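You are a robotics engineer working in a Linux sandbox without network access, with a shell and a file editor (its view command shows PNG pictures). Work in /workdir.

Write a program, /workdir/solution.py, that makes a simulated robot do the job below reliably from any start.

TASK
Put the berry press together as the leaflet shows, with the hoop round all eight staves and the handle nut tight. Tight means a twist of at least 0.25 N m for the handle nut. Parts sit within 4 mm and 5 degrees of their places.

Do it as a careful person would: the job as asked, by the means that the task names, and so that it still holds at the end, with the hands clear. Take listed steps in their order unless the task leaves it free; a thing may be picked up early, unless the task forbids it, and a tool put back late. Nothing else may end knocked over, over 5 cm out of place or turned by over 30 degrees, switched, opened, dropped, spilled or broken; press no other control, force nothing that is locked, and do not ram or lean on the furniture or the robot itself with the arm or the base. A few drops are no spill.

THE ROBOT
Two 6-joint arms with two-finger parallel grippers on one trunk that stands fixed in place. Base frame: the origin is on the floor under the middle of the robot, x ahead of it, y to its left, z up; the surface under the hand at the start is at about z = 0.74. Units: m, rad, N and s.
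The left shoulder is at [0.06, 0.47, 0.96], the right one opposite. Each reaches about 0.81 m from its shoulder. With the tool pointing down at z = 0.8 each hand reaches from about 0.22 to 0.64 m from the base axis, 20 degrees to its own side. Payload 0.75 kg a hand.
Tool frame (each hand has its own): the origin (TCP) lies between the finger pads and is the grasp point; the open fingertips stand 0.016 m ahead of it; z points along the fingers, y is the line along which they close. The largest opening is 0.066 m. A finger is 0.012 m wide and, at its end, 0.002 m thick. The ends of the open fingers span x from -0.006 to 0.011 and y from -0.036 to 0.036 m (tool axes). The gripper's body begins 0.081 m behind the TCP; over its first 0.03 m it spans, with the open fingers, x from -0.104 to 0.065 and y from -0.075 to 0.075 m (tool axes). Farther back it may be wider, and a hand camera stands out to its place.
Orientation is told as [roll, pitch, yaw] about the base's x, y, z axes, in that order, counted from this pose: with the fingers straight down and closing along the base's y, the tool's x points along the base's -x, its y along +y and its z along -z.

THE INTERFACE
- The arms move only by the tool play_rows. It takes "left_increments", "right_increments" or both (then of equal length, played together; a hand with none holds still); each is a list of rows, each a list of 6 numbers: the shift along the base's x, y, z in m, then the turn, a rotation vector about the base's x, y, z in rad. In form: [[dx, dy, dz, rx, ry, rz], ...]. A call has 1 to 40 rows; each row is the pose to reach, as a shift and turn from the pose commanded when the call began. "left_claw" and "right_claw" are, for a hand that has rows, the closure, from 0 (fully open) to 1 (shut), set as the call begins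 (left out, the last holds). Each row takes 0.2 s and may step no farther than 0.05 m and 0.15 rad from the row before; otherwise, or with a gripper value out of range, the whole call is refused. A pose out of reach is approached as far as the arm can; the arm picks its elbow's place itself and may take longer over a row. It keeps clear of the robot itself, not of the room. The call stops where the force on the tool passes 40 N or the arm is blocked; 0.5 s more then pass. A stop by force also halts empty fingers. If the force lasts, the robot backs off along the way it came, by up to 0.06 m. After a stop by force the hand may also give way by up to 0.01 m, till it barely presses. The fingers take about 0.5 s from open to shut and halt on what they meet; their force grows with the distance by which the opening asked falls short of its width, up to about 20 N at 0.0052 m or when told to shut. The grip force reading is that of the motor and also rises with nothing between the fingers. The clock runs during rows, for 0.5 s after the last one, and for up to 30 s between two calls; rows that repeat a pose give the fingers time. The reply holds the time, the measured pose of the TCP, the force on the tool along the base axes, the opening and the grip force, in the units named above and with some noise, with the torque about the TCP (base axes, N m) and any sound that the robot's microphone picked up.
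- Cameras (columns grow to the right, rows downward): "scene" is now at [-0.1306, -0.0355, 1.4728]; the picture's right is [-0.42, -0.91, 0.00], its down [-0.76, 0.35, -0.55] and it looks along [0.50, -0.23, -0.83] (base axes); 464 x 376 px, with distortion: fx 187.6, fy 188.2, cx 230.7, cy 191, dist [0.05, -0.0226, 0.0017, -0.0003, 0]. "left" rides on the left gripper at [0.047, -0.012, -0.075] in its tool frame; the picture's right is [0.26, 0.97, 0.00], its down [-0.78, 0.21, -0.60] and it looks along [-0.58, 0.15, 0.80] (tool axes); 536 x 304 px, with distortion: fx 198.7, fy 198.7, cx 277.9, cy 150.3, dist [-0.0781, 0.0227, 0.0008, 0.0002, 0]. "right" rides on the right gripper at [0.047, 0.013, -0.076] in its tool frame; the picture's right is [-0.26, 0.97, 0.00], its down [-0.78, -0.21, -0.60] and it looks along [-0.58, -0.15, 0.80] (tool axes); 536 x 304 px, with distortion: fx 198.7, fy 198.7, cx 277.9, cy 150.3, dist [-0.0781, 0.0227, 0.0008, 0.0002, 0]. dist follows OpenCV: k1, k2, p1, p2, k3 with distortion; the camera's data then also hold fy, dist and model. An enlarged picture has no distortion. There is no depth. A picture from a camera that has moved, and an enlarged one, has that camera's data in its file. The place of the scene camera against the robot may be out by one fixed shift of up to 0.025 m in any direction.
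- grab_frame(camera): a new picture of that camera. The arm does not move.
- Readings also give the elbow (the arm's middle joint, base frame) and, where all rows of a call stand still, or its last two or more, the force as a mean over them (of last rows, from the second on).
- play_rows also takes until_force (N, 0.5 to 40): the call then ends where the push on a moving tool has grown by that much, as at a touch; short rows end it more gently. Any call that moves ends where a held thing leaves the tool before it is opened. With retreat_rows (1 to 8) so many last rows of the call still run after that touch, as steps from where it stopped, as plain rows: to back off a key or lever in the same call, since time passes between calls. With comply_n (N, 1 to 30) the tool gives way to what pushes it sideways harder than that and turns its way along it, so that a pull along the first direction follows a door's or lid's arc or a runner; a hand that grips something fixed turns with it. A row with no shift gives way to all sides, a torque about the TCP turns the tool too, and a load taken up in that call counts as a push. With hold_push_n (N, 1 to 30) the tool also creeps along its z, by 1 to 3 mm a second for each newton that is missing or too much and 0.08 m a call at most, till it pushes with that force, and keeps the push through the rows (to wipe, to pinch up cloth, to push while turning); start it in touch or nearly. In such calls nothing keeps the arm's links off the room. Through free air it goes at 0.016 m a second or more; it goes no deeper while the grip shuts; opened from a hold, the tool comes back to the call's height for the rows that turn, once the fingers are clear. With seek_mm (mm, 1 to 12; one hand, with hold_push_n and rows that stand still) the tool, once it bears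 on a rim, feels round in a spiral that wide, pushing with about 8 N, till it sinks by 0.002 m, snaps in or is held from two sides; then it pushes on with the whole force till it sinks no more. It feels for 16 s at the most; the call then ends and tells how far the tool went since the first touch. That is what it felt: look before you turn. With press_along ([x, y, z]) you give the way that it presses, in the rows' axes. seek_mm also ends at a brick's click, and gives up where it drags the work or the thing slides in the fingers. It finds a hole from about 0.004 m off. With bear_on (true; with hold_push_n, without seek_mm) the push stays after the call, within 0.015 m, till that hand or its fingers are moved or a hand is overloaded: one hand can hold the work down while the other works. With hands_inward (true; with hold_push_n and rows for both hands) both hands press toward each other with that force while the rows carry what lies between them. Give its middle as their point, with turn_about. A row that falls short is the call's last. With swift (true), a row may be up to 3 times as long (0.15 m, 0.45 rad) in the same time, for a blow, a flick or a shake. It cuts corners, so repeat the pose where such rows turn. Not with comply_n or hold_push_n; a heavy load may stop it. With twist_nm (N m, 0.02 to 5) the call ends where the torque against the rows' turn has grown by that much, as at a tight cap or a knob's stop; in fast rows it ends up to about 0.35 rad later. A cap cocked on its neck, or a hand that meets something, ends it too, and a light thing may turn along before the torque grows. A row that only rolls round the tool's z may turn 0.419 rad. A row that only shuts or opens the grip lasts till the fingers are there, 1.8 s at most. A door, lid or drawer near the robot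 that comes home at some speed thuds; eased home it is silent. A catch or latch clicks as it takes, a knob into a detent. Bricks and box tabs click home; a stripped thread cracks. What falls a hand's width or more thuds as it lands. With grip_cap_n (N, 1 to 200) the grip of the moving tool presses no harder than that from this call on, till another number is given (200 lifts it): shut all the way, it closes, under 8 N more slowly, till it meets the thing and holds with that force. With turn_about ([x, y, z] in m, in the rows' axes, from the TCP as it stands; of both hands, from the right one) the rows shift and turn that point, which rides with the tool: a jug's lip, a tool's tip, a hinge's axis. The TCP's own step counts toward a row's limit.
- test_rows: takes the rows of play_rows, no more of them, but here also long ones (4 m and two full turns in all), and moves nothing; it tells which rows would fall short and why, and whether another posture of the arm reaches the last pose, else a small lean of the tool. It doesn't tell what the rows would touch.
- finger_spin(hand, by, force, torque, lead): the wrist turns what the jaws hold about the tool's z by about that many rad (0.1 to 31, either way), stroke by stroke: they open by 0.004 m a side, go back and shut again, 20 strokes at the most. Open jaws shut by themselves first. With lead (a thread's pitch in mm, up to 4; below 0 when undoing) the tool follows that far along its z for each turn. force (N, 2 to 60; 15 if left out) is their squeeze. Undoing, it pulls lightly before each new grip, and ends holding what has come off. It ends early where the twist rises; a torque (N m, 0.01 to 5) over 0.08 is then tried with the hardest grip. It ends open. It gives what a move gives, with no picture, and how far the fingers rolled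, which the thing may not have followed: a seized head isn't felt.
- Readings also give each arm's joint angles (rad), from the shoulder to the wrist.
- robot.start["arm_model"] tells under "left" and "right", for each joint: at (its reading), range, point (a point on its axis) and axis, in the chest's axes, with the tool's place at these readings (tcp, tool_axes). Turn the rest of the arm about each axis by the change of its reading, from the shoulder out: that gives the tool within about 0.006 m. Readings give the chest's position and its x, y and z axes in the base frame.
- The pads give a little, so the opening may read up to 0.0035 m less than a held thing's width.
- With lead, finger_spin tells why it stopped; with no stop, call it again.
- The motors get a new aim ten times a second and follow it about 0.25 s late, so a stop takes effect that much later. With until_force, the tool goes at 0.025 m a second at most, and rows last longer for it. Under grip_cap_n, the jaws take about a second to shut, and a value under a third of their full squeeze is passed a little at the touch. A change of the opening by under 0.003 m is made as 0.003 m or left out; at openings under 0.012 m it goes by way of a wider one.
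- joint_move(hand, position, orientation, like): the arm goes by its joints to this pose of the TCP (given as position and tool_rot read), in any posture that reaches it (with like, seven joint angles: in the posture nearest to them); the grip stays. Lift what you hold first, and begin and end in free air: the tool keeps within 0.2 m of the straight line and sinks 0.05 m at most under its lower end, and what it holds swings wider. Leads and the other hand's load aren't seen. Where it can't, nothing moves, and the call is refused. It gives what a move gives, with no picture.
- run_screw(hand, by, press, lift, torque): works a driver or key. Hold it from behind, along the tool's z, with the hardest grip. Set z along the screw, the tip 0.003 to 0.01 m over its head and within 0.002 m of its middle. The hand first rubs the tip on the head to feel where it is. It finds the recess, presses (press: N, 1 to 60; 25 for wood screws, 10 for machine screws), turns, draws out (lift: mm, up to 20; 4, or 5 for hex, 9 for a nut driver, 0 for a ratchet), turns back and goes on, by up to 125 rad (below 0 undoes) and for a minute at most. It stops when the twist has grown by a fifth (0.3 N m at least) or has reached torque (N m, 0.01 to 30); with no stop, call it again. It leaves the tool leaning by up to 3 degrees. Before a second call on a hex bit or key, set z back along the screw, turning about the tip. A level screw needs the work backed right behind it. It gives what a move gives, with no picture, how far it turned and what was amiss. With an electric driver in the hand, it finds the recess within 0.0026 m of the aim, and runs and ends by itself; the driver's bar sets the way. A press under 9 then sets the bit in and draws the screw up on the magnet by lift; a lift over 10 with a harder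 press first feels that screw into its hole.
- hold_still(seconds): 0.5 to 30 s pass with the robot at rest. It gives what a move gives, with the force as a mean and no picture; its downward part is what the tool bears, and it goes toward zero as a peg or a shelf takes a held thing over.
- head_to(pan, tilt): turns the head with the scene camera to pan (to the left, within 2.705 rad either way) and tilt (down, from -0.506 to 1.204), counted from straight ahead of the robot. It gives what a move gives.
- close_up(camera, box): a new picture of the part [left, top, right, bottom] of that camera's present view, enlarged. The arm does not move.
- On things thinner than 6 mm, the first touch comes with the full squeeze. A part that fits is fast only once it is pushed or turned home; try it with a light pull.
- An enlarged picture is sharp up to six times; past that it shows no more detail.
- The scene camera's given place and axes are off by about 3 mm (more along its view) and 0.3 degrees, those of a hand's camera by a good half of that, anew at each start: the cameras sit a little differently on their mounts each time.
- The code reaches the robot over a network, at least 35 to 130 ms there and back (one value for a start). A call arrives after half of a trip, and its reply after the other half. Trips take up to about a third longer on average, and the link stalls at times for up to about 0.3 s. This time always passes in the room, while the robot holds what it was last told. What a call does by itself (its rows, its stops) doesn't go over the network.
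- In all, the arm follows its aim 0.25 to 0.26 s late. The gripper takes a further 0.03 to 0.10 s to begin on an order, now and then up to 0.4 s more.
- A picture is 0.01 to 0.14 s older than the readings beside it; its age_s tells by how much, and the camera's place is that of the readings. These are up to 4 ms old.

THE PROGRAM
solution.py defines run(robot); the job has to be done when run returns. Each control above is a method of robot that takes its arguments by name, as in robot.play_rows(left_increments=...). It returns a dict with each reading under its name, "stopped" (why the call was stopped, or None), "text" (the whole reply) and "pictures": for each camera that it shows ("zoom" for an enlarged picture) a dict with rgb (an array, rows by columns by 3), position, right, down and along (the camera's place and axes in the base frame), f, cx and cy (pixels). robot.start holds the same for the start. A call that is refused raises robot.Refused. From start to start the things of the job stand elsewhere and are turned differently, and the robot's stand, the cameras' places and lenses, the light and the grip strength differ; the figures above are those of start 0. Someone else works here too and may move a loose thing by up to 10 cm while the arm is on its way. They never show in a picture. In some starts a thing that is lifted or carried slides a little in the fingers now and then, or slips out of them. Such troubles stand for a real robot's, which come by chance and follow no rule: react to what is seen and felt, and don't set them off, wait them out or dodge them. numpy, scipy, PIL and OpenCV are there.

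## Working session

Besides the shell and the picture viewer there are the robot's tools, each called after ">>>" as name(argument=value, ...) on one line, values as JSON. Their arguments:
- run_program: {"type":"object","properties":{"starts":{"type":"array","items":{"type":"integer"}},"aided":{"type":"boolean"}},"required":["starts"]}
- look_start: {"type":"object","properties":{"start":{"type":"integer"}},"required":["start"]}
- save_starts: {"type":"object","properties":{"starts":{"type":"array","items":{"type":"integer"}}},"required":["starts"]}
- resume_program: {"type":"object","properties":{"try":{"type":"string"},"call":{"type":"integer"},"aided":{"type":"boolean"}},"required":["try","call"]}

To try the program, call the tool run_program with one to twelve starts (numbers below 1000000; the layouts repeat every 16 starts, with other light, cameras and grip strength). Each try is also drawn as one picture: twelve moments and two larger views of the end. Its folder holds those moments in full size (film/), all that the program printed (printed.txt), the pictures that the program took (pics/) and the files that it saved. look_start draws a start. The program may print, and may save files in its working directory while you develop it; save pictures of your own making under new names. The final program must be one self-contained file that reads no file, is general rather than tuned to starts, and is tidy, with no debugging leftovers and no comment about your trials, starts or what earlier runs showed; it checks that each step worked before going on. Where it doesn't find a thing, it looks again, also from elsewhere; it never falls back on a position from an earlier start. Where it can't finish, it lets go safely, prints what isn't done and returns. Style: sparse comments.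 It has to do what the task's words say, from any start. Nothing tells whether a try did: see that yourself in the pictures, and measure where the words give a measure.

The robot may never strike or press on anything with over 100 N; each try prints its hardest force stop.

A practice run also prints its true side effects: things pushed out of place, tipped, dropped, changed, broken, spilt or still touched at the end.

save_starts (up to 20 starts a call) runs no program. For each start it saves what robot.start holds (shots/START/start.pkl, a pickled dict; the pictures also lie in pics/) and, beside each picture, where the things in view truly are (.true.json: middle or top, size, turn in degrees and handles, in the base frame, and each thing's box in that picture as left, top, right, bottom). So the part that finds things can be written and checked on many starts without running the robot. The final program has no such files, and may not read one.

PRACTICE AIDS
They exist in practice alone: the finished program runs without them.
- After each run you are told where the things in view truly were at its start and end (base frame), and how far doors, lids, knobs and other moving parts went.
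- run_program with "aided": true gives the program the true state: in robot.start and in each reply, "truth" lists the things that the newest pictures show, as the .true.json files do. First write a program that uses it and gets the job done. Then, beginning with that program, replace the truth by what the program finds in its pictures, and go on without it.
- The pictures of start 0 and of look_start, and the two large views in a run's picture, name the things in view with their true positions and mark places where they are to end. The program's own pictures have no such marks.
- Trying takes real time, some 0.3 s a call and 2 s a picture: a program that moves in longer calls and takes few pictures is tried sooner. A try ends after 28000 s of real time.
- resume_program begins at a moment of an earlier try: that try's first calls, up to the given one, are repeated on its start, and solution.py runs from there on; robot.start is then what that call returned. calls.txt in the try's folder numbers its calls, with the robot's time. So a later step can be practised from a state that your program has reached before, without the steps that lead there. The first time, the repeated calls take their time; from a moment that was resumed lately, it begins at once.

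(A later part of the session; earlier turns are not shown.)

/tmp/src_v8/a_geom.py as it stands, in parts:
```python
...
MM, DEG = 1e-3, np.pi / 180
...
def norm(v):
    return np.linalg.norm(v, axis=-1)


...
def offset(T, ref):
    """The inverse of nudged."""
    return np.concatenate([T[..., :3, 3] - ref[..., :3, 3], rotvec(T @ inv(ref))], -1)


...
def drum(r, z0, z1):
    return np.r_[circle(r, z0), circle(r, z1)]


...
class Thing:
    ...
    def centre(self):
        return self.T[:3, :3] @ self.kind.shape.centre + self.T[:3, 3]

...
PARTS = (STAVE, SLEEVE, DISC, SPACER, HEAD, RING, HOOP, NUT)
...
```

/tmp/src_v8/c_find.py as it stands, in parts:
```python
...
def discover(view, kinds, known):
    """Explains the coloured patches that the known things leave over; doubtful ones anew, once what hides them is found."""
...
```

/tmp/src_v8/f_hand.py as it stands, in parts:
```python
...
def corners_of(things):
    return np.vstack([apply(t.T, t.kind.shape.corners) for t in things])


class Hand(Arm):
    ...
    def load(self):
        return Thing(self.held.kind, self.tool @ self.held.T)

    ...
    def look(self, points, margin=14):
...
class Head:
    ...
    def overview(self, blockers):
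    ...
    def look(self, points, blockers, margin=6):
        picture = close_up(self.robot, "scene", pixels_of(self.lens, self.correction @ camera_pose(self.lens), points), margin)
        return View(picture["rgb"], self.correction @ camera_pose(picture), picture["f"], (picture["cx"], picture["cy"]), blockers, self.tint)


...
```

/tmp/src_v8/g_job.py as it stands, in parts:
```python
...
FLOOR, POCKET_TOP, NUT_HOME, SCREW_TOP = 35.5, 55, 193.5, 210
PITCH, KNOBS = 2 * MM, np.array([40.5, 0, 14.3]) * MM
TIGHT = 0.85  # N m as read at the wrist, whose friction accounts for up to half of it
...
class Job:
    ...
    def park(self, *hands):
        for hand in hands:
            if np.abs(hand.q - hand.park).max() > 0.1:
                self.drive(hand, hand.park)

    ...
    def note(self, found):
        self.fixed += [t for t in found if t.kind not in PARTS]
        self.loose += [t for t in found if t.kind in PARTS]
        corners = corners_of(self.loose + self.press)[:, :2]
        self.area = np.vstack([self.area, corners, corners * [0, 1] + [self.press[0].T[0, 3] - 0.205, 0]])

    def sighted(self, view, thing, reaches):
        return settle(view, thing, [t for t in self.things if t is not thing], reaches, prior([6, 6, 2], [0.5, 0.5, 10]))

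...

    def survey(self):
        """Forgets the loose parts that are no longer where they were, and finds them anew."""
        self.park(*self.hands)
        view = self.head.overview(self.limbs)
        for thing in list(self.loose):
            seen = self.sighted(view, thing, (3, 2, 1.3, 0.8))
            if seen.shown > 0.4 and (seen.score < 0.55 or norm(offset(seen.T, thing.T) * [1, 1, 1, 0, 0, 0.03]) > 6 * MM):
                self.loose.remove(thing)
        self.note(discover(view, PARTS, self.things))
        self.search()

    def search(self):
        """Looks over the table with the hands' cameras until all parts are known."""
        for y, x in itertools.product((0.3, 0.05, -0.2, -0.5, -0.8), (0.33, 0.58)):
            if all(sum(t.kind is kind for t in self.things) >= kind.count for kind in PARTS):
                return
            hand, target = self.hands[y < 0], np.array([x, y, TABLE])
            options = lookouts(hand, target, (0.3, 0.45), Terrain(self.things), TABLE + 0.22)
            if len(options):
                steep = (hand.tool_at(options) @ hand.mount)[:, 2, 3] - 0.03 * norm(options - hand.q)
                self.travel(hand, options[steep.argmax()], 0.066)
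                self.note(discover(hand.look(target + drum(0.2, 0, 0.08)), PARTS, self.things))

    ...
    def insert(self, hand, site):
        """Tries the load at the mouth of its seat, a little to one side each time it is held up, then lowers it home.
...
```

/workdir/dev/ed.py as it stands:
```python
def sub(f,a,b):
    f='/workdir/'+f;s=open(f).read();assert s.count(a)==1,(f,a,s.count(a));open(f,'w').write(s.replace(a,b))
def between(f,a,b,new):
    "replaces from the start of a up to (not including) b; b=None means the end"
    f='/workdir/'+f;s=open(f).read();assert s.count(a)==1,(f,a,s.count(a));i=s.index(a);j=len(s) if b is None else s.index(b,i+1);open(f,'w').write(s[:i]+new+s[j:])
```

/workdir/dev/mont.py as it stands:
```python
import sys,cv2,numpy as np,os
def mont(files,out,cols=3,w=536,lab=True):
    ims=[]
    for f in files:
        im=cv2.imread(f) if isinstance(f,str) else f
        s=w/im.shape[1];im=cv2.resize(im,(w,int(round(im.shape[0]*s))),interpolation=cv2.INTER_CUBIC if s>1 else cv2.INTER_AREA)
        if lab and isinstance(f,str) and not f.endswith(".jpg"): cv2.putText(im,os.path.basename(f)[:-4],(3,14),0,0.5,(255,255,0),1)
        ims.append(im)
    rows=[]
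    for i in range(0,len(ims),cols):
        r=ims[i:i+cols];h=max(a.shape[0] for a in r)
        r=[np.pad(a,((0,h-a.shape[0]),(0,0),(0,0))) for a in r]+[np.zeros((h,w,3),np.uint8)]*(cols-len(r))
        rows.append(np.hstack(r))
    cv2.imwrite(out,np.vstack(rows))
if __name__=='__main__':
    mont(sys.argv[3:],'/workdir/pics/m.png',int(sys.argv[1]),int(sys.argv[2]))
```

```bash
cd /workdir; cat > dev/t_rel2.py <<'E'
import pickle,sys,numpy as np,glob
np.set_printoptions(precision=1,suppress=True,linewidth=200)
for d in sys.argv[1:]:
    L=pickle.load(open('runs/'+d+'/loads.pkl','rb'))
    H=[l for l in L if l['hand']['held'] and l['hand']['held'][0]=='hoop']
    print(d)
    for l in H[-3:]:
        tr=l['truth']; b=[t for t in tr if 'base' in t['name'] or 'press' in t['name'] and 'disc' not in t['name']]
        sl=[t for t in tr if 'sleeve' in t['name']]
        if l is H[-3]: print([ (t['name'],t.get('centre')) for t in b+sl])
        st=[t for t in tr if 'stave' in t['name']]; h=[t for t in tr if 'hoop' in t['name']]
        c=np.array([t['centre'] for t in st]); m=c.mean(0)
        v=(c-m)*1e3; a=np.degrees(np.arctan2(v[:,1],v[:,0]))%360; o=np.argsort((a+20)%360)
        T=l['hand']['tool']@l['after']
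        print(l['call'],'n',len(st),'mid',m*1e3,'r',np.hypot(v[o,0],v[o,1]),'tilt',[st[k].get('tilt') for k in o],'hoop',(np.array(h[0]['centre'])-m)*1e3,h[0].get('tilt'),h[0].get('yaw'),'est tilt',np.degrees(T[:2,2]), 'tool',(l['hand']['tool'][:2,3]-T[:2,3])*1e3)
E
python3 dev/t_rel2.py 039_start92 039_start94 039_start93 036_start79 036_start73 039_start80; python3 - <<'E'
import pickle
L=pickle.load(open('/workdir/runs/039_start92/loads.pkl','rb'))
print([t for t in L[-1]['truth'] if 'hoop' in t['name'] or 'base' in t['name']])
E
```

```text
039_start92
[('screw sleeve', [0.494, -0.151, 0.811])]
575 n 8 mid [ 495.  -150.1  826. ] r [58.  57.4 58.1 58.1 58.  57.9 57.9 57.9] tilt [0, 0, 0, 0, 0, 0, 0, 0] hoop [  6.   -0.9 138. ] 4 -90.0 est tilt [0.7 3. ] tool [ -7.2 -79.3]
580 n 8 mid [ 495.  -150.1  826. ] r [58.  57.4 58.1 58.1 58.  57.9 57.9 57.9] tilt [0, 0, 0, 0, 0, 0, 0, 0] hoop [-2.  -1.9 77. ] 0 -90.0 est tilt [-0.5 -0.1] tool [ -7.4 -80.5]
592 n 8 mid [ 494.9 -150.4  826. ] r [57.1 56.9 57.4 56.7 57.9 57.6 57.6 57.8] tilt [1, 1, 1, 2, 0, 0, 0, 0] hoop [-1.9 -1.6 43. ] 0 -90.0 est tilt [-0.8  0.6] tool [ -6.7 -80.6]
039_start94
[('screw sleeve', [0.445, -0.15, 0.811])]
736 n 8 mid [ 445.  -150.1  826. ] r [58.  58.1 58.1 58.1 58.  57.9 57.9 57.9] tilt [0, 0, 0, 0, 0, 0, 0, 0] hoop [  3.   -0.9 144. ] 4 90.0 est tilt [3.5 1.1] tool [-9.4 79.5]
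741 n 8 mid [ 445.  -150.1  826. ] r [58.  58.1 58.1 58.1 58.  57.9 57.9 57.9] tilt [0, 0, 0, 0, 0, 0, 0, 0] hoop [ 0.  -3.9 68. ] 1 90.0 est tilt [ 0.3 -0.6] tool [-10.7  78.7]
757 n 8 mid [ 445.  -149.9  826. ] r [58.  57.9 57.9 57.9 58.  57.4 57.1 58.1] tilt [0, 0, 0, 0, 0, 1, 2, 0] hoop [ 1.   1.9 44. ] 1 91.0 est tilt [ 0.3 -0.5] tool [-11.7  78.6]
039_start93
[('screw sleeve', [0.496, -0.299, 0.811])]
588 n 8 mid [ 495. -300.  826.] r [58. 58. 58. 58. 58. 58. 58. 58.] tilt [0, 0, 0, 0, 0, 0, 0, 0] hoop [  2.  -2. 156.] 3 89.0 est tilt [2.4 2.5] tool [-1.8 80.1]
593 n 8 mid [ 495. -300.  826.] r [58. 58. 58. 58. 58. 58. 58. 58.] tilt [0, 0, 0, 0, 0, 0, 0, 0] hoop [-1.  0. 66.] 0 90.0 est tilt [0.5 0.1] tool [-4.3 79. ]
608 n 8 mid [ 494.9 -300.1  826. ] r [58.1 58.2 57.1 58.  57.9 58.5 57.9 58. ] tilt [0, 0, 1, 0, 0, 0, 0, 0] hoop [ 0.1  0.1 44. ] 0 90.0 est tilt [-0.1 -0. ] tool [-3.6 78.9]
036_start79
[('screw sleeve', [0.496, -0.299, 0.811])]
589 n 8 mid [ 495.  -300.1  826. ] r [58.  58.1 58.1 58.1 58.  58.6 57.9 57.9] tilt [0, 0, 0, 0, 0, 0, 0, 0] hoop [  9.   -5.9 155. ] 3 -91.0 est tilt [-0.6  2.8] tool [ -1.1 -77.8]
594 n 8 mid [ 495.  -300.1  826. ] r [58.  58.1 58.1 58.1 58.  58.6 57.9 57.9] tilt [0, 0, 0, 0, 0, 0, 0, 0] hoop [-3.   0.1 72. ] 1 -90.0 est tilt [-0.5 -0.1] tool [ -0.4 -79.1]
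607 n 8 mid [ 495.  -300.1  826. ] r [58.  58.1 57.1 58.1 58.  58.6 56.9 57.9] tilt [0, 0, 1, 0, 0, 0, 0, 0] hoop [-0.  -0.9 44. ] 0 -90.0 est tilt [-0.1 -0. ] tool [ -0.8 -79.1]
036_start73
[('screw sleeve', [0.495, -0.199, 0.811])]
637 n 8 mid [ 495. -200.  826.] r [58. 58. 58. 58. 58. 58. 58. 58.] tilt [0, 0, 0, 0, 0, 0, 0, 0] hoop [  5.  -1. 147.] 2 90.0 est tilt [ 1.8 -0.4] tool [ -6.8 -79.7]
642 n 8 mid [ 495. -200.  826.] r [58. 58. 58. 58. 58. 58. 58. 58.] tilt [0, 1, 0, 0, 0, 0, 0, 0] hoop [-2. -2. 63.] 5 89.0 est tilt [-0.1  3.4] tool [ -8.5 -78.2]
658 n 8 mid [ 494.9 -200.5  826. ] r [58.1 57.  56.5 57.5 57.9 57.5 57.5 57.7] tilt [0, 2, 2, 1, 0, 0, 0, 0] hoop [-0.9 -2.5 41. ] 2 89.0 est tilt [-1.1  1.8] tool [ -8.4 -79.6]
039_start80
[('screw sleeve', [0.494, -0.3, 0.811])]
704 n 8 mid [ 495.1 -300.   826. ] r [57.9 57.9 58.  58.1 58.1 57.4 58.  57.9] tilt [0, 0, 0, 0, 0, 0, 0, 0] hoop [  1.9  -3.  148. ] 4 -90.0 est tilt [3.2 3.2] tool [ -8.2 -77.5]
709 n 8 mid [ 495.1 -300.   826. ] r [57.9 57.9 58.  58.1 58.1 57.4 58.  57.9] tilt [0, 0, 0, 0, 0, 0, 0, 0] hoop [-4.1 -3.  69. ] 0 -90.0 est tilt [-0.3 -0.1] tool [ -9.8 -78.4]
722 n 8 mid [ 495.2 -300.   826. ] r [57.8 57.8 57.  57.5 58.3 57.5 57.  57.8] tilt [0, 0, 1, 0, 0, 0, 1, 0] hoop [-0.3 -2.  43. ] 0 -90.0 est tilt [-0.1  0.2] tool [ -9.2 -78.5]
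[{'name': 'iron hoop', 'centre': [0.493, -0.152, 0.869], 'size': [0.192, 0.136, 0.016], 'yaw': -90.0, 'tilt': 0, 'foot_top_z': [0.86, 0.878]}]
```

```bash
cd /workdir; grep -h "HOOP truth" runs/03[469]_start*/log.txt | sed 's/.*\], \(-\?[0-9.]*\), \([0-9]*\))\].*/\1/' | tr '\n' ' '; echo; cat dev/m11.py dev/m1.py; ls runs/039_start92/ck*; grep -n -E "PICK|TROUBLE|found|SEARCH" runs/039_start91/log.txt | cut -c1-150 | sed -n 17,70p
```

```text
-90.0 90.0 -90.0 90.0 -90.0 90.0 90.0 -90.0 90.0 -90.0 90.0 90.0 -90.0 -91.0 -90.0 -90.0 90.0 90.0 90.0 
@guarded
def run(robot):
    r = robot.hold_still(seconds=.5)
    job = restore(robot, STATE if r["clock"] > 950 else STATE2)
    for h in job.hands: h.read(r)
    job.doubts, job.setbacks = [], []
    for n in range(5):
        try: job.advance()
        except Trouble as e: print(str(e)[:90]); job.free_hands(); job.survey()
        if any(t.kind is RING for t in job.placed): break
    job.park(*job.hands); job.scene_of_press(); print(true_of("thrust"), true_of("brass"))
_run, _Job = run, Job
@guarded
def run(robot):
    global Job
    if STATE:
        job = restore(robot, STATE); r = robot.hold_still(seconds=.5)
        for h in job.hands: h.read(r)
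        Job = lambda robot: job
    try: _run(robot)
    finally: Job = _Job
    job = JOB[0]; v = job.head.look(corners_of(job.press), job.limbs); shot("end", v, [])
    v = job.scene_of_press()
    for t in job.placed: job.sits(v, t)
runs/039_start92/ck0093.pkl
runs/039_start92/ck0137.pkl
runs/039_start92/ck0175.pkl
runs/039_start92/ck0224.pkl
runs/039_start92/ck0274.pkl
runs/039_start92/ck0319.pkl
runs/039_start92/ck0368.pkl
runs/039_start92/ck0434.pkl
runs/039_start92/ck0470.pkl
runs/039_start92/ck0511.pkl
runs/039_start92/ck0552.pkl
runs/039_start92/ck0648.pkl
runs/039_start92/ck0696.pkl
runs/039_start92/ck0744.pkl
runs/039_start92/ck0792.pkl
runs/039_start92/ck0840.pkl
runs/039_start92/ck0888.pkl
runs/039_start92/ck0936.pkl
runs/039_start92/ck0984.pkl
runs/039_start92/ck1032.pkl
65: 145.2 #79 SEARCH ['stave']
68: 152.3 #83   found stave [438.6 431.4 746. ] rest 1 score 0.80
70: 157.5 #86   found stave [415.  424.5 790. ] rest 0 score 0.78
72: 162.5 #89   found stave [212.7 137.8 758.5] rest 2 score 0.72
74: 162.5 #89 PICK sleeve left at [313.8 216.6 775. ] rest 0 w 34 tilt 46 skew 0 cost 2.4 to [480.8 -41.4 775.5] None real 278
125: 217.9 #137 PICK stave right at [304.6 -65.2 790. ] rest 0 w 6 tilt 46 skew 0 cost 1.6 to [538.8 -41.6 775.5] None real 376
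168: 268.8 #178 PICK stave left at [483.9  99.1 790. ] rest 0 w 6 tilt 35 skew 0 cost 1.2 to [522.   -0.6 775.5] None real 444
350: 433.5 #355 PICK stave right at [324.7   5.6 790. ] rest 0 w 6 tilt 35 skew 0 cost 0.9 to [521.7 -82.6 775.5] None real 748
393: 482.3 #397 PICK stave left at [411.4 269.9 790. ] rest 0 w 6 tilt 35 skew 0 cost 1.0 to [481.   16.6 775.5] None real 827
431: 526.8 #434 PICK stave left at [415.  424.5 790. ] rest 0 w 6 tilt 35 skew 0 cost 0.8 to [422.8 -41.2 775.5] None real 905
479: 580.2 #481 PICK stave right at [212.7 137.8 758.5] rest 2 w 6 tilt 36 skew 0 cost 2.7 to [480.6 -99.4 775.5] None real 1011
486: 594.7 #487 TROUBLE the stave is not where it was
495: 608.8 #509 SEARCH ['stave']
499: 629.5 #518   found stave [209.4 143.2 758.5] rest 2 score 0.66
500: 629.5 #518 PICK stave right at [209.4 143.2 758.5] rest 2 w 6 tilt 36 skew 0 cost 2.5 to [480.6 -99.4 775.5] None real 1096
507: 642.3 #524 TROUBLE the stave is not where it was
513: 652.4 #543 SEARCH ['stave']
526: 705.3 #574 PICK stave left at [381.4 203.2 790. ] rest 0 w 33 tilt 24 skew 0 cost 5.1 to [440.   -0.3 775.5] None real 1204
567: 750.8 #614 PICK stave left at [438.8 431.6 746. ] rest 1 w 33 tilt 44 skew 0 cost 7.5 to [260.   0. 740.] 0 real 1280
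598: 796.5 #645 PICK stave right at [260.   -1.2 790. ] rest 0 w 6 tilt 24 skew 0 cost 0.4 to [480.6 -99.4 775.5] None real 1352
643: 850.9 #690 TROUBLE no stave is to be seen
649: 861.3 #709 SEARCH ['stave']
653: 881.9 #718   found stave [211.5 139.  758.5] rest 2 score 0.70
654: 881.9 #718 PICK stave left at [211.5 139.  758.5] rest 2 w 6 tilt 14 skew 0 cost 7.6 to [260.  40. 740.] 0 real 1500
658: 888.7 #722 TROUBLE the stave is not where it was
664: 897.0 #741 SEARCH ['stave']
676: 951.9 #772 TROUBLE no stave is to be seen
682: 960.2 #791 SEARCH ['stave']
686: 980.1 #800   found stave [208.9 143.7 758.5] rest 2 score 0.73
687: 980.1 #800 PICK stave left at [208.9 143.7 758.5] rest 2 w 6 tilt 22 skew 0 cost 7.6 to [260.  40. 740.] 0 real 1675
691: 986.9 #804 TROUBLE the stave is not where it was
697: 995.4 #823 SEARCH ['stave']
701:1015.5 #832   found stave [210.  142.7 758.5] rest 2 score 0.78
702:1015.5 #832 PICK stave left at [210.  142.7 758.5] rest 2 w 6 tilt 30 skew 0 cost 7.7 to [260.  40. 740.] 0 real 1735
706:1022.4 #836 TROUBLE the stave is not where it was
712:1031.0 #855 SEARCH ['stave']
716:1051.4 #864   found stave [212.3 138.8 758.5] rest 2 score 0.76
717:1051.4 #864 PICK stave right at [212.3 138.8 758.5] rest 2 w 6 tilt 30 skew 0 cost 7.8 to [260. -40. 740.] 0 real 1801
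723:1065.0 #870 TROUBLE the stave is not where it was
729:1074.5 #889 SEARCH ['stave']
733:1092.9 #898   found stave [209.4 142.5 758.5] rest 2 score 0.74
734:1092.9 #898 PICK stave right at [209.4 142.5 758.5] rest 2 w 6 tilt 30 skew 0 cost 7.9 to [260. -40. 740.] 0 real 1872
740:1106.5 #904 TROUBLE the stave is not where it was
746:1115.7 #923 SEARCH ['stave']
750:1135.1 #932   found stave [212.1 136.9 758.5] rest 2 score 0.60
751:1135.1 #932 PICK stave right at [212.1 136.9 758.5] rest 2 w 6 tilt 22 skew 0 cost 8.3 to [260. -40. 740.] 0 real 1946
758:1148.8 #938 TROUBLE the stave is not where it was
765:1158.8 #958 SEARCH ['stave']
778:1211.8 #989 TROUBLE no stave is to be seen
784:1220.0 #1008 SEARCH ['stave']
796:1272.6 #1039 TROUBLE no stave is to be seen
```

```bash
cd /workdir; sed -n 1,22p runs/039_start91/log.txt | grep -E "found|BASE" | cut -c1-120; W=150 dev/lg.sh 039_start91 79 89 play; ls runs/039_start91/pics | awk -F_ '$1>=79 && $1<=89' | grep png | tr '\n' ' '; ls runs/039_start91/pics | awk -F_ '$1>=710 && $1<=772' | grep png | tr '\n' ' '; cat src/c_find.py
```

```text
   7.8 #19   found stave [304.6 -65.2 790. ] rest 0 score 0.82
   7.8 #19   found stave [383.9 204.8 790. ] rest 0 score 0.81
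   7.8 #19   found sleeve [313.8 216.6 775. ] rest 0 score 0.87
   7.8 #19   found stave [483.9  99.1 790. ] rest 0 score 0.90
   7.8 #19   found stave [325.8   5.3 790. ] rest 0 score 0.81
   7.8 #19   found thrust head [ 342.8 -334.1  748. ] rest 0 score 0.97
   7.8 #19   found brass ring [ 506.  -498.7  744. ] rest 0 score 0.90
   7.8 #19   found rack [516.7 258.3 754.3] rest 0 score 0.74
   7.8 #19   found peg [ 411.5 -447.5  746.2] rest 0 score 0.87
   7.8 #19   found hoop [ 554.7 -346.7  748. ] rest 0 score 0.87
   7.8 #19   found handle nut [ 587.5 -124.6  752. ] rest 0 score 0.95
   7.8 #19   found sleeve [495.5 461.1 756.9] rest 1 score 0.77
   7.8 #19   found pressing disc [ 366.7 -199.6  754. ] rest 0 score 0.67
   7.8 #19   found stave [412.2 270.3 790. ] rest 0 score 0.78
   7.8 #19   found spacer [345.7  70.1 749. ] rest 0 score 0.76
   7.8 #19   found spacer [670.  315.8 749. ] rest 0 score 0.62
#79 cal right sup 0.91 [-0.6 -0.9 -0.4] [-0.3 -0. -0.2] bias [-1.2 -0.2 0.5 3.6 0.4 -2.4] shift [-10.7 5. 2.5] mount [0.6 1.4 -1.5]
#79 SEARCH ['stave']
#83 found stave [438.6 431.4 746. ] rest 1 score 0.80
#86 found stave [415. 424.5 790. ] rest 0 score 0.78
#89 found stave [212.7 137.8 758.5] rest 2 score 0.72
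#89 BASE [480.8 -41.4 740. ] -0.20600685944382321 true shift [-14.1 8.5 0. ]
#89 PICK sleeve left at [313.8 216.6 775. ] rest 0 w 34 tilt 46 skew 0 cost 2.4 to [480.8 -41.4 775.5] None real 278
083_zoom.png 088_zoom.png 714_zoom.png 718_zoom.png 719_zoom.png 720_zoom.png 723_zoom.png 724_zoom.png 725_zoom.png 737_zoom.png 741_zoom.png 746_zoom.png 747_zoom.png 748_zoom.png 749_zoom.png 750_zoom.png 751_zoom.png 752_zoom.png 753_zoom.png 754_zoom.png 755_zoom.png 756_zoom.png 757_zoom.png 758_zoom.png 759_zoom.png 760_zoom.png 764_zoom.png 767_zoom.png 770_zoom.png 

ZONE = np.array([[0.18, -0.98], [0.84, 0.6]])
ON_TABLE = prior([8, 8, 1.5], [0.3, 0.3, 15])


def in_zone(points):
    return ((points[..., :2] > ZONE[0]) & (points[..., :2] < ZONE[1])).all(-1)


def mosaic(pictures):
    """Joins enlarged pictures from one place into a single one: rgb, focal length, centre."""
    f = max(p["f"] for p in pictures)
    frames = np.array([(np.array([[0, 0], p["rgb"].shape[1::-1]]) - [p["cx"], p["cy"]]) * f / p["f"] for p in pictures])
    centre = -frames[:, 0].min(0)
    rgb = np.zeros((*(frames[:, 1].max(0) + centre).astype(int)[::-1], 3), np.uint8)
    for p, frame in zip(pictures, frames):
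        move = np.c_[np.eye(2) * f / p["f"], frame[0] + centre]
        tile = cv2.warpAffine(np.ascontiguousarray(p["rgb"]), move, rgb.shape[1::-1], flags=cv2.INTER_CUBIC)
        shown = cv2.erode(tile.max(2), np.ones((7, 7))) > 0
        both = shown & (rgb[..., 1] > 30)
        gain = np.median(rgb[both, 1] / (tile[both, 1] + 0.1)) if both.any() else 1
        rgb[shown] = (tile[shown] * gain).clip(0, 255)
    return rgb, f, centre


def blobs(view, found, least, height=0.02):
    """Pixel lists of the patches that are at least so large (m2), largest first."""
    n, labels, stats, middles = cv2.connectedComponentsWithStats(found.astype(np.uint8))
    spots = view.on_plane(middles, TABLE + height)
    area = stats[:, 4] / view.scale(spots) ** 2
    order = [k for k in np.argsort(-area) if k and area[k] > least and in_zone(spots[k])]
    return [cv2.findNonZero((labels == k).astype(np.uint8)).reshape(-1, 2) for k in order]


def laid(kind, T, rest):
    """The thing resting on the table that comes nearest to a pose."""
    R = T[:3, :3] @ kind.rests[rest][0][:3, :3].T
    middle = apply(T, kind.shape.centre)[0]
    return Thing(kind, pose(np.r_[middle[:2], TABLE], rot(Z * np.arctan2(R[1, 0] - R[0, 1], R[0, 0] + R[1, 1]))) @ kind.rests[rest][0], rest)


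def settle(view, thing, others, reaches=(3, 2, 1.3, 0.8), belief=ON_TABLE):
    """Refits a thing that rests on the table and scores how well the picture bears it out."""
    fit = Fit([view], [thing], belief, reaches, others=others)
    T = fit.motion @ thing.T
    new = Thing(thing.kind, T, thing.rest)
    points, out, outline, _ = thing.kind.shape.edges(apply(inv(T), view.eye)[0])
    inside = apply(T, (points - out * 2.2 * MM)[outline])
    shown = view.unhidden(apply(T, points[outline]), others + view.blockers)
    if shown.sum() >= 8:
        new.score = fit.support * view.at(view.colour(thing.kind.colour), view.project(inside[shown])).mean() ** 0.5
    new.shown = shown.mean()
    flat = laid(thing.kind, T, thing.rest)
    new.T, new.rise = flat.T, (new.centre - flat.centre)[2]
    return new


def guesses(view, kind, pixels, unknown):
    """Resting poses of a kind that would cover a patch of its colour."""
    colour = view.colour(kind.colour)
    inner, outer = np.where(unknown, 0.6, colour), np.where(unknown, 0.3, colour)
    hull = np.zeros(colour.shape, np.uint8)
    cv2.fillConvexPoly(hull, cv2.convexHull(pixels), 1)
    cell = 3 * MM if kind.shape.radius < 0.1 else 5 * MM
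    pixels = cv2.findNonZero(hull).reshape(-1, 2)
    pixels = pixels[::max(1, len(pixels) // 20000)]
    for index, (rest, period) in enumerate(kind.rests):
        spots = view.on_plane(pixels, TABLE + apply(rest, kind.shape.centre)[0, 2])[:, :2]
        spots = np.unique(np.rint(spots[in_zone(spots)] / cell) @ [1, 1j])
        if not 0 < len(spots) < 20000:
            continue
        spots = np.c_[spots.real * cell, spots.imag * cell, np.full(len(spots), TABLE)]
        middle, ranked = spots.mean(0), []
        for yaw in np.arange(0, period or 0.1, (7.5 if kind.shape.radius > 0.08 else 15) * DEG):
            T = spin(Z, yaw) @ rest
            points, out, outline, _ = kind.shape.edges(apply(inv(T), view.eye - middle)[0])
            pick = np.flatnonzero(outline)[::max(1, outline.sum() // 36)]
            points, out = apply(T, points[pick]), out[pick] @ T[:3, :3].T

            def cover(image, where, depth, stride=1):
                return view.at(image, view.project(where[:, None] + (points - out * depth * MM)[::stride]), 0.45).mean(1)

            near = spots[np.argsort(-cover(inner, spots, 3, 4) + 0.4 * cover(outer, spots, -4, 4))[:40]]
            score = (cover(inner, near, 1.5) + cover(inner, near, 4.5)) / 2 - 0.5 * cover(outer, near, -2.5)
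            ranked.append(Thing(kind, pose(near[score.argmax()]) @ T, index, score.max()))
        ranked.sort(key=lambda t: -t.score)
        chosen = []
        for t in ranked:
            if len(chosen) < 3 and t.score > max(0.45, ranked[0].score - 0.12):
                if all(norm(offset(t.T, c.T) * [1, 1, 1, 0.03, 0.03, 0.03]) > 0.013 for c in chosen):
                    chosen.append(t)
        yield from chosen


def overlap(a, b):
    if norm(a.centre - b.centre) > a.kind.shape.radius + b.kind.shape.radius:
        return False
    depth = -min(b.distance(apply(a.T, a.kind.shape.points)).min(), a.distance(apply(b.T, b.kind.shape.points)).min())
    return depth > (12 if RACK in (a.kind, b.kind) else 4) * MM


def discover(view, kinds, known):
    """Explains the coloured patches that the known things leave over; doubtful ones anew, once what hides them is found."""
    found = []
    for name in ("wood", "walnut", "red", "brass", "green", "iron", "wood", "walnut"):
        found, spent = [t for t in found if t.kind.colour != name or t.score > 0.8], np.zeros(view.size[::-1], bool)
        solid = cv2.morphologyEx((view.colour(name) > 0.5).astype(np.uint8), cv2.MORPH_OPEN, np.ones((3, 3))) > 0
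        for _ in range(24 * any(k.colour == name for k in kinds)):
            others = known + found
            unknown = view.mask(others + view.blockers, 2) > 0
            patches = blobs(view, solid & ~unknown & ~spent, 2.2e-4)
            if not patches:
                break
            fresh = solid & ~unknown
            best, merit = None, 0
            for kind in (k for k in kinds if k.colour == name):
                for guess in guesses(view, kind, patches[0], unknown):
                    thing = settle(view, guess, others)
                    if thing.score > max(0.45, merit - 0.25) and thing.shown > 0.25 and not any(overlap(thing, o) for o in others):
                        mask = view.mask([thing]) > 0
                        new = (mask & fresh).sum() / max(1, mask.sum())
                        worth = thing.score + 0.25 * new - 0.1 * (thing.rest > 0)
                        if new > 0.2 and worth > merit:
                            best, merit = thing, worth
            if best:
                found.append(best)
            else:
                spent[patches[0][:, 1], patches[0][:, 0]] = True
    found = [settle(view, t, [o for o in known + found if o is not t], (2, 1.3, 0.8)) for t in found]
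    return [t for t in found if t.score > 0.55 or t.kind is RACK]


def press_at(T):
    return [Thing(BASE, T), Thing(SCREW, T)]


def find_base(view):
    """The base's pose as this view has it, height and tilt included."""
    for pixels in blobs(view, cv2.morphologyEx((view.colour("red") > 0.5).astype(np.uint8), cv2.MORPH_OPEN, np.ones((3, 3))), 8e-3, 0.05):
        spots = view.on_plane(cv2.convexHull(pixels).reshape(-1, 2), TABLE + 0.043)[:, :2]
        moments = cv2.moments((spots / MM).astype(np.float32))
        tries = []
        for yaw in np.arange(0, 360, 20) * DEG:
            T = pose([moments["m10"] / moments["m00"] * MM, moments["m01"] / moments["m00"] * MM, TABLE], rot(Z * yaw))
            fit = Fit([view], press_at(T), prior([20, 20, 10], [0.3, 0.3, 15]), (9, 6, 4, 2.5, 1.5, 1, 0.7))
            tries.append((fit.seen * (fit.support - 0.3), fit.support, fit.motion @ T))
        _, support, T = max(tries, key=lambda t: t[0])
        if support > 0.4:
            return T


def find_leaflet(view, base):
    """The space that the leaflet's stand may take up: all that its white hides of the table."""
    grid = np.mgrid[0.3:0.86:0.004, base[1, 3] - 0.5:base[1, 3] + 0.45:0.004].transpose(1, 2, 0)
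    white = view.at(view.colour("white") * (view.mask(press_at(base), 3) == 0), view.project(np.dstack([grid, np.full(grid.shape[:2], TABLE)])))
    white = ndimage.binary_opening(ndimage.binary_closing(white > 0.5, np.ones((3, 3))), np.ones((3, 3)))
    labels, n = ndimage.label(white)
    sizes = np.bincount(labels.ravel())[1:]
    if n and sizes.max() > 150:
        flat = grid[labels == sizes.argmax() + 1]
        flat = flat[ConvexHull(flat).vertices] / MM
        prism = np.vstack([np.c_[flat, np.full(len(flat), z)] for z in (0, 300)])
        return Thing(Kind("leaflet", Shape([prism], step=0.05)), pose(Z * TABLE))
```

```bash
cd /workdir; ls runs/039_start91/pics | head -8; ls runs/039_start91/v*overview* | tr '\n' ' '; sed -n 75,92p runs/039_start91/calls.txt | cut -c1-150; python3 dev/mont.py 2 800 runs/039_start91/v0019_overview.jpg runs/039_start91/v0741_overview.jpg runs/039_start91/v0722_refit.jpg runs/039_start91/v0487_refit.jpg
```

```text
000_left.json
000_left.png
000_right.json
000_right.png
000_scene.json
000_scene.png
002_scene.json
002_scene.png
runs/039_start91/v0019_overview.jpg runs/039_start91/v0509_overview.jpg runs/039_start91/v0543_overview.jpg runs/039_start91/v0709_overview.jpg runs/039_start91/v0741_overview.jpg runs/039_start91/v0791_overview.jpg runs/039_start91/v0823_overview.jpg runs/039_start91/v0855_overview.jpg runs/039_start91/v0889_overview.jpg runs/039_start91/v0923_overview.jpg runs/039_start91/v0958_overview.jpg runs/039_start91/v1008_overview.jpg 75 138.5 s close_up
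76 142.6 s play_rows
77 144.1 s play_rows
78 145.2 s hold_still
79 145.3 s close_up
80 149.3 s play_rows
81 151.2 s play_rows
82 152.3 s hold_still
83 152.4 s close_up
84 156.4 s play_rows
85 157.5 s hold_still
86 157.6 s close_up
87 161.4 s play_rows
88 162.5 s hold_still
89 162.6 s close_up
90 168.0 s play_rows
91 168.8 s play_rows
92 169.9 s hold_still
```

View /workdir/pics/m.png

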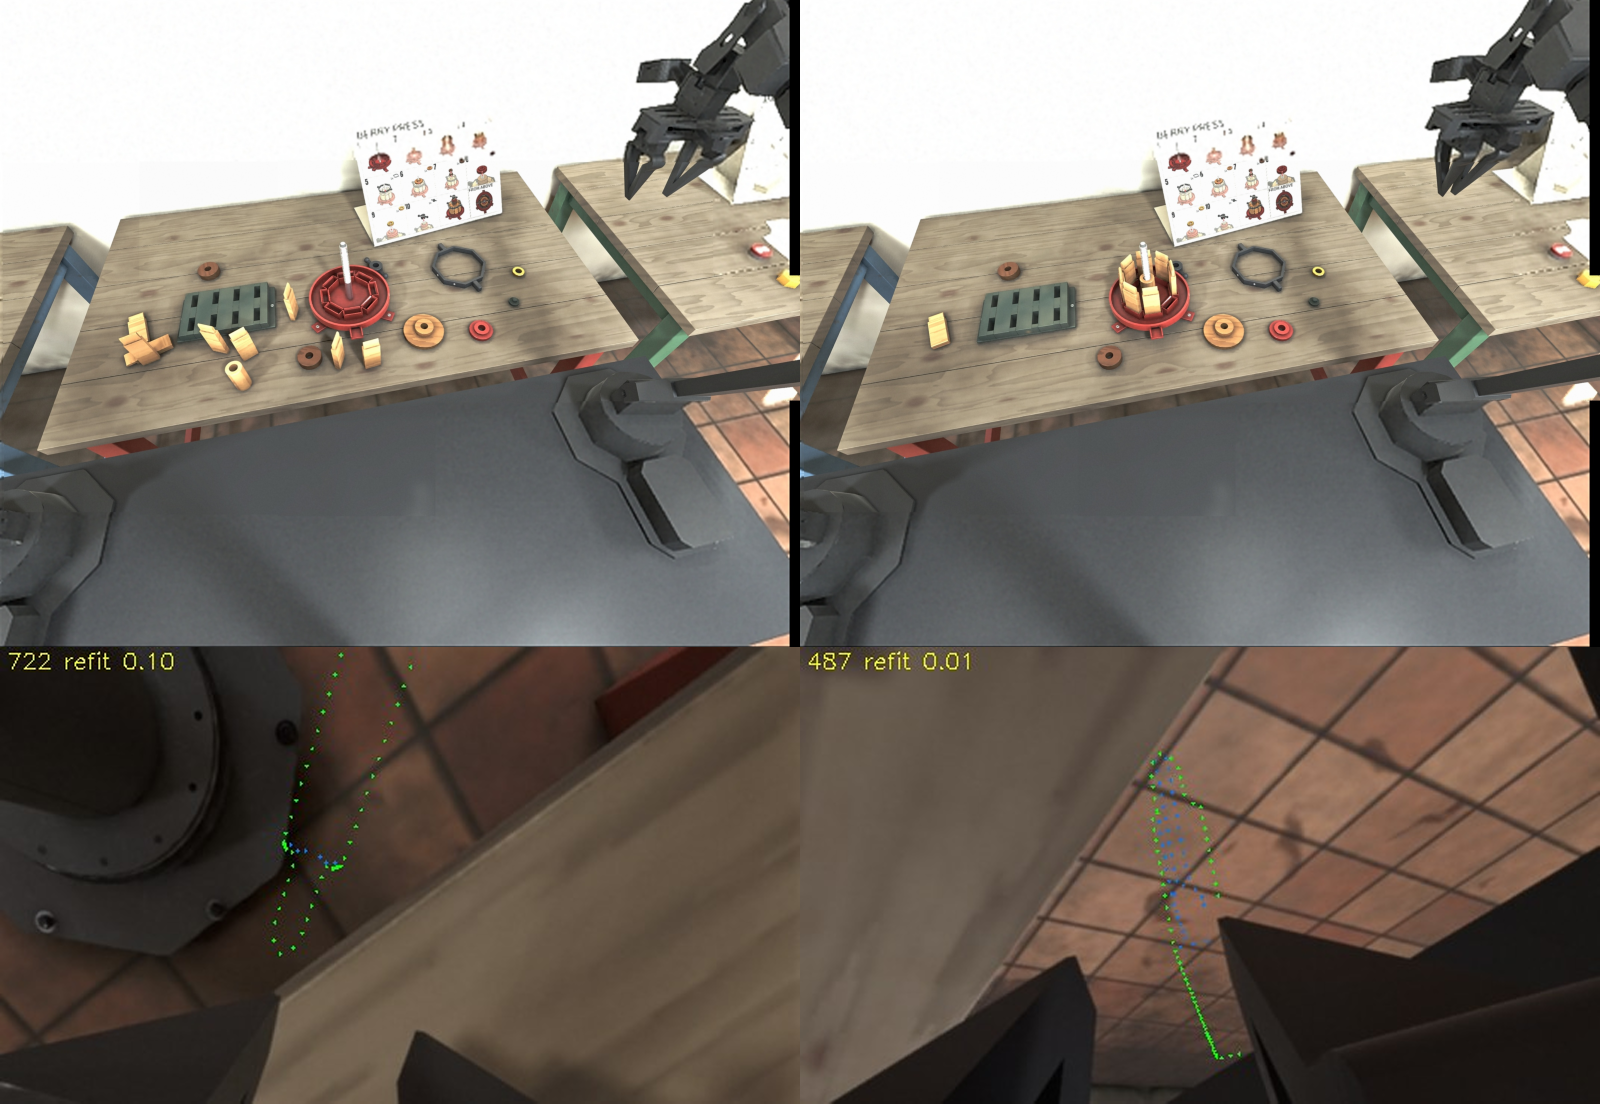

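```bash
cd /workdir; cat > /tmp/e1.py <<'E'
import sys; sys.path.insert(0,'dev')
from ed import *
f='src/g_job.py'
sub(f,'''        self.fixed += [t for t in found if t.kind not in PARTS]
        self.loose += [t for t in found if t.kind in PARTS]
        corners = corners_of(self.loose + self.press)[:, :2]
        self.area = np.vstack([self.area, corners, corners * [0, 1] + [self.press[0].T[0, 3] - 0.205, 0]])
''','''        edge = self.press[0].T[0, 3] - TABLE_FRONT
        self.fixed += [t for t in found if t.kind not in PARTS]
        self.loose += [t for t in found if t.kind in PARTS and t.centre[0] > edge]
        corners = corners_of(self.loose + self.press)[:, :2]
        self.area = np.vstack([self.area, corners, corners * [0, 1] + [edge + 0.03, 0]])

    def surplus(self, kind):
        return sum(t.kind is kind for t in self.things) - kind.count

    def lacking(self):
        return [kind for kind in PARTS if self.surplus(kind) < 0]
''')
between(f,'    def survey(self):','            hand, target = self.hands[y < 0]','''    def survey(self):
        """Forgets the loose parts that are no longer where they were or are too many, and finds the lacking ones anew."""
        self.park(*self.hands)
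        view, scores = self.head.overview(self.limbs), {}
        for thing in list(self.loose):
            seen = self.sighted(view, thing, (3, 2, 1.3, 0.8))
            scores[thing] = seen.score
            if seen.shown > 0.4 and (seen.score < 0.55 or norm(offset(seen.T, thing.T) * [1, 1, 1, 0, 0, 0.03]) > 6 * MM):
                self.loose.remove(thing)
        for thing in sorted(self.loose, key=scores.get):
            if self.surplus(thing.kind) > 0:
                self.loose.remove(thing)
        self.note(discover(view, self.lacking(), self.things))
        self.search()

    def search(self):
        """Looks over the table with the hands' cameras until all parts are known."""
        for y, x in itertools.product((0.3, 0.05, -0.2, -0.5, -0.8), (0.33, 0.58)):
            if not self.lacking():
                return
''')
sub(f,"self.note(discover(hand.look(target + drum(0.2, 0, 0.08)), PARTS, self.things))","self.note(discover(hand.look(target + drum(0.2, 0, 0.08)), self.lacking(), self.things))")
sub(f,"PITCH, KNOBS =","TABLE_FRONT = 0.235  # from the screw to the table's near edge\nPITCH, KNOBS =")
E
python3 /tmp/e1.py; cat dev/ed.py; grep -n -A32 "def surplus" src/g_job.py | head -70; W=150 dev/lg.sh 039_start80 650 664; W=150 dev/lg.sh 039_start86 616 630;  W=150 dev/lg.sh 039_start80 800 823 | grep -E "PICK|load|TROUBLE"
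```

```text
def sub(f,a,b):
    f='/workdir/'+f;s=open(f).read();assert s.count(a)==1,(f,a,s.count(a));open(f,'w').write(s.replace(a,b))
def between(f,a,b,new):
    "replaces from the start of a up to (not including) b; b=None means the end"
    f='/workdir/'+f;s=open(f).read();assert s.count(a)==1,(f,a,s.count(a));i=s.index(a);j=len(s) if b is None else s.index(b,i+1);open(f,'w').write(s[:i]+new+s[j:])
112:    def surplus(self, kind):
113-        return sum(t.kind is kind for t in self.things) - kind.count
114-
115-    def lacking(self):
116-        return [kind for kind in PARTS if self.surplus(kind) < 0]
117-
118-    def sighted(self, view, thing, reaches):
119-        return settle(view, thing, [t for t in self.things if t is not thing], reaches, prior([6, 6, 2], [0.5, 0.5, 10]))
120-
121-    def refit(self, view, thing, reaches):
122-        """Updates a loose thing from a view that bears it out; gives what the view shows."""
123-        seen = self.sighted(view, thing, reaches)
124-        if seen.score > 0.55 and seen.shown > 0.3:
125-            thing.T, thing.rise = seen.T, seen.rise
126-        return seen
127-
128-    def survey(self):
129-        """Forgets the loose parts that are no longer where they were or are too many, and finds the lacking ones anew."""
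130-        self.park(*self.hands)
131-        view, scores = self.head.overview(self.limbs), {}
132-        for thing in list(self.loose):
133-            seen = self.sighted(view, thing, (3, 2, 1.3, 0.8))
134-            scores[thing] = seen.score
135-            if seen.shown > 0.4 and (seen.score < 0.55 or norm(offset(seen.T, thing.T) * [1, 1, 1, 0, 0, 0.03]) > 6 * MM):
136-                self.loose.remove(thing)
137-        for thing in sorted(self.loose, key=scores.get):
138-            if self.surplus(thing.kind) > 0:
139-                self.loose.remove(thing)
140-        self.note(discover(view, self.lacking(), self.things))
141-        self.search()
142-
143-    def search(self):
144-        """Looks over the table with the hands' cameras until all parts are known."""
#650 creep [-1.5 -0. -0.8]
#650 refit hoop [472.2 -495.4 748. ] score 0.72 shown 0.37 [-0.2 0.2] rise 0.6 yaw -0.2
#651 play r 1 p err [-0.7 0.4 -0.6] [-0. 0.2 0. ] q 1.65 0.93 F [-0.7 -0.5 4.2] gap 49.8 
#652 play r 1 p err [0.4 1.2 0.3] [-0.1 0.1 0.5] q 1.64 0.92 F [-8.9 2.3 3.8] gap 49.8 
#653 play r 1 p err [1.2 -0.1 -0.2] [0.1 -0.3 -0.1] q 1.64 0.90 F [-4.9 1.1 4.1] gap 49.8 
#654 play r 1 err [-0.7 0.4 -1.1] [-0.3 0.2 0.4] q 1.64 0.91 F [-2.9 -0.2 1.2] gap 49.8 
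#655 play r 1 err [0.6 1.3 -0.4] [0.2 0. -0.1] q 1.64 0.90 F [1.1 0.7 -1.2] gap 49.8 
#656 play r 1 err [-0. -0.9 -1.1] [-0.1 0. 0. ] q 1.64 0.90 F [7.2 -0.9 -3.7] gap 49.8 
#657 play r 3 err [-0.2 -0.3 -0.1] [-0.1 0. 0.1] q 1.64 0.90 F [4.3 -0.7 -0.1] gap 33.8 
#658 play r 4 err [-3.9 0.2 -10.1] [-0.1 0.8 0.4] q 1.65 0.95 F [5.5 -0.8 -10.4] gap 33.8 
#660 load sup 0.60 seen 72 [0.1 0.8 -0.4] [-0.2 -0.1 0.1] truth [0.1 0.8 0.2]
#661 ! play_rows stopped in row 5 (right hand): the held thing left the tool; the commanded pose is now the measured one
#661 play r 23 mFalse err [37.1 -139.7 -101. ] [0.1 -0. 66. ] q 1.55 1.17 F [1.7 -0.2 0.2] gap 0.0 STOP
#661 TROUBLE the right arm was stopped on its way: stopped in row 5 (right hand): the held thing left the tool; the commanded pose is now the measured
#661 FREE [(None, 52.8), ('hoop', 0.0)]
#663 play r 3 err [0.2 -0. 0. ] [-0. -0. -0.] q 1.55 1.17 F [1.5 -0.4 -0.8] gap 6.1 
#664 play r 4 err [-0.2 -0.7 -5.6] [0.1 0.5 -0. ] q 1.51 1.26 F [0.1 0.3 -6.4] gap 6.1 
#617 refit hoop [544.8 -396.6 748. ] score 0.76 shown 0.76 [-2.8 -0.6] rise 1.1 yaw -0.8
#618 play r 4 err [-0.9 0.5 -0.2] [-0.1 -0.1 -0.1] q 1.79 0.94 F [2.4 2. 3.5] gap 49.9 
#620 refit hoop [544.7 -396.9 748. ] score 0.81 shown 0.72 [-0.1 -0.3] rise 1.3 yaw -0.0
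#621 play r 1 p err [-0. -1.1 1.6] [0.1 0. -0.5] q 1.80 0.92 F [2.3 1.6 2.7] gap 49.9 
#622 play r 1 p err [-0.7 -0.5 0.2] [-0.1 0. 0.2] q 1.80 0.90 F [2.4 0.4 3.9] gap 49.9 
#623 play r 1 p err [-0.5 0.4 -0.6] [0.1 0.1 0.1] q 1.80 0.88 F [-0.3 0.3 2.8] gap 49.9 
#624 play r 1 err [-1.2 -0.2 -1.1] [0. 0.3 0. ] q 1.80 0.88 F [-7. -1.4 2.4] gap 49.9 
#625 play r 1 err [0.5 -0.3 0.4] [-0.1 0.1 -0.3] q 1.80 0.88 F [-8.5 -3.3 1.4] gap 49.9 
#626 play r 3 err [0.3 0.3 -0. ] [-0. -0.1 0. ] q 1.80 0.88 F [0.6 0.6 0.8] gap 33.8 
#627 ! play_rows stopped in row 4 (right hand): the held thing left the tool; the commanded pose is now the measured one
#627 play r 4 err [-0.5 1. -1.5] [0.4 0.1 0. ] q 1.79 0.95 F [-0.7 0. 0.2] gap 0.0 STOP
#627 TROUBLE the hoop slipped out of the fingers
#627 FREE [(None, 21.7), ('hoop', 0.0)]
#629 play r 3 err [0. 0. 0.] [-0. 0. -0.] q 1.79 0.95 F [-1.3 -0.8 0.8] gap 5.9 
#630 play r 4 err [-0.8 0.5 -3.4] [-0. 0.7 0.3] q 1.75 1.06 F [-0.4 -0.7 -6.5] gap 5.9 
#800 load sup 0.76 seen 92 [-0.4 0. 0.1] [0.1 0.3 -0.1] truth [-2.3 1.9 0.3]
#804 PICK spacer right at [340.5 -140.7 749. ] rest 0 w 54 tilt 0 skew 0 cost 1.2 to [512.4 -311.7 873.5] None real 1657
#821 load sup 0.93 seen 103 [-0.1 0.6 -0.6] [0.1 -0.3 0. ] truth [-3.4 -2.4 -3.9]
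#822 TROUBLE the right arm was stopped on its way: stopped in row 7 (right hand): the held thing left the tool; the commanded pose is now the measured
```

```bash
cd /workdir; cat dev/build.sh; sed -n 150,200p dev/zdev.py; python3 - <<'E'
import pickle,numpy as np
L=pickle.load(open('/workdir/runs/039_start92/loads.pkl','rb'))
l=[x for x in L if x['call']==580][0]
print(np.round(l['after'],6).tolist())
E
sed -n 586,594p runs/039_start92/calls.txt
```

```text
#!/bin/bash
# build.sh [main.py [checkpoint.pkl]] : dev build of solution.py; no arguments = clean build
cd /workdir
if [ $# -eq 0 ]; then cat src/[a-z]_*.py > solution.py; exit; fi
cat src/[a-z]_*.py dev/zdev.py > solution.py
if [ -n "$2" ]; then python3 -c "import sys,zlib,base64;print('STATE=%r'%base64.b64encode(zlib.compress(open('$2','rb').read())))" >> solution.py; else echo "STATE=None" >> solution.py; fi
cat dev/$1 >> solution.py
python3 -m py_compile solution.py
    class Un(pickle.Unpickler):
        def persistent_load(s, k):
            if k == "robot": return robot
            if k.startswith("img"): return np.zeros((*map(int, k[3:].split(",")), 3), np.uint8)
            return globals()[k[3:]] if k.startswith("cls") else NAMED[k]
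    JOB[0], NCALL[0], SHIFT[0] = Un(io.BytesIO(zlib.decompress(base64.b64decode(data)))).load()
    robot.start = dict(robot.start, pictures={"scene": JOB[0].head.lens, **{h.name: h.lens for h in JOB[0].hands}})
    return JOB[0]
def guarded(body):
    def run(robot):
        try: body(Tap(robot))
        except (Exception, KeyboardInterrupt) as e: say(traceback.format_exc()); print("EXC", repr(e)[:200])
        for h in JOB[0].hands if JOB[0] else []: say("last", h.name, h.q / DEG)
        say("END real %.0f" % (time.time() - T0)); pickle.dump(VIEWS, open("views.pkl", "wb")); pickle.dump(LOADS, open("loads.pkl", "wb"))
    return run
@wrap_method(Job, "sighted")
def _(f, s, view, thing, reaches):
    r = f(s, view, thing, reaches)
    if thing.kind is HEAD and r.shown > .5:
        o = settle(view, laid(HEAD, r.T, 1 - r.rest), [t for t in s.things if t is not thing], (5, 3, 2, 1.3, 0.8), prior([6, 6, 2], [0.5, 0.5, 10]))
        say("  HEADREST", r.rest, "score %.2f other %.2f" % (r.score, o.score), "hand" if view is LASTVIEW[0] else "scene", true_of("thrust"))
    return r
[[0.008841, 0.970599, 0.240541, 0.0008], [0.998985, 0.002052, -0.044997, -0.079193], [-0.044168, 0.240695, -0.969595, 0.029338], [0.0, 0.0, 0.0, 1.0]]
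586 734.7 s play_rows
587 735.6 s play_rows
588 737.0 s play_rows
589 738.0 s hold_still
590 738.0 s close_up
591 738.4 s close_up
592 738.7 s close_up
593 742.2 s play_rows
594 743.0 s play_rows
```

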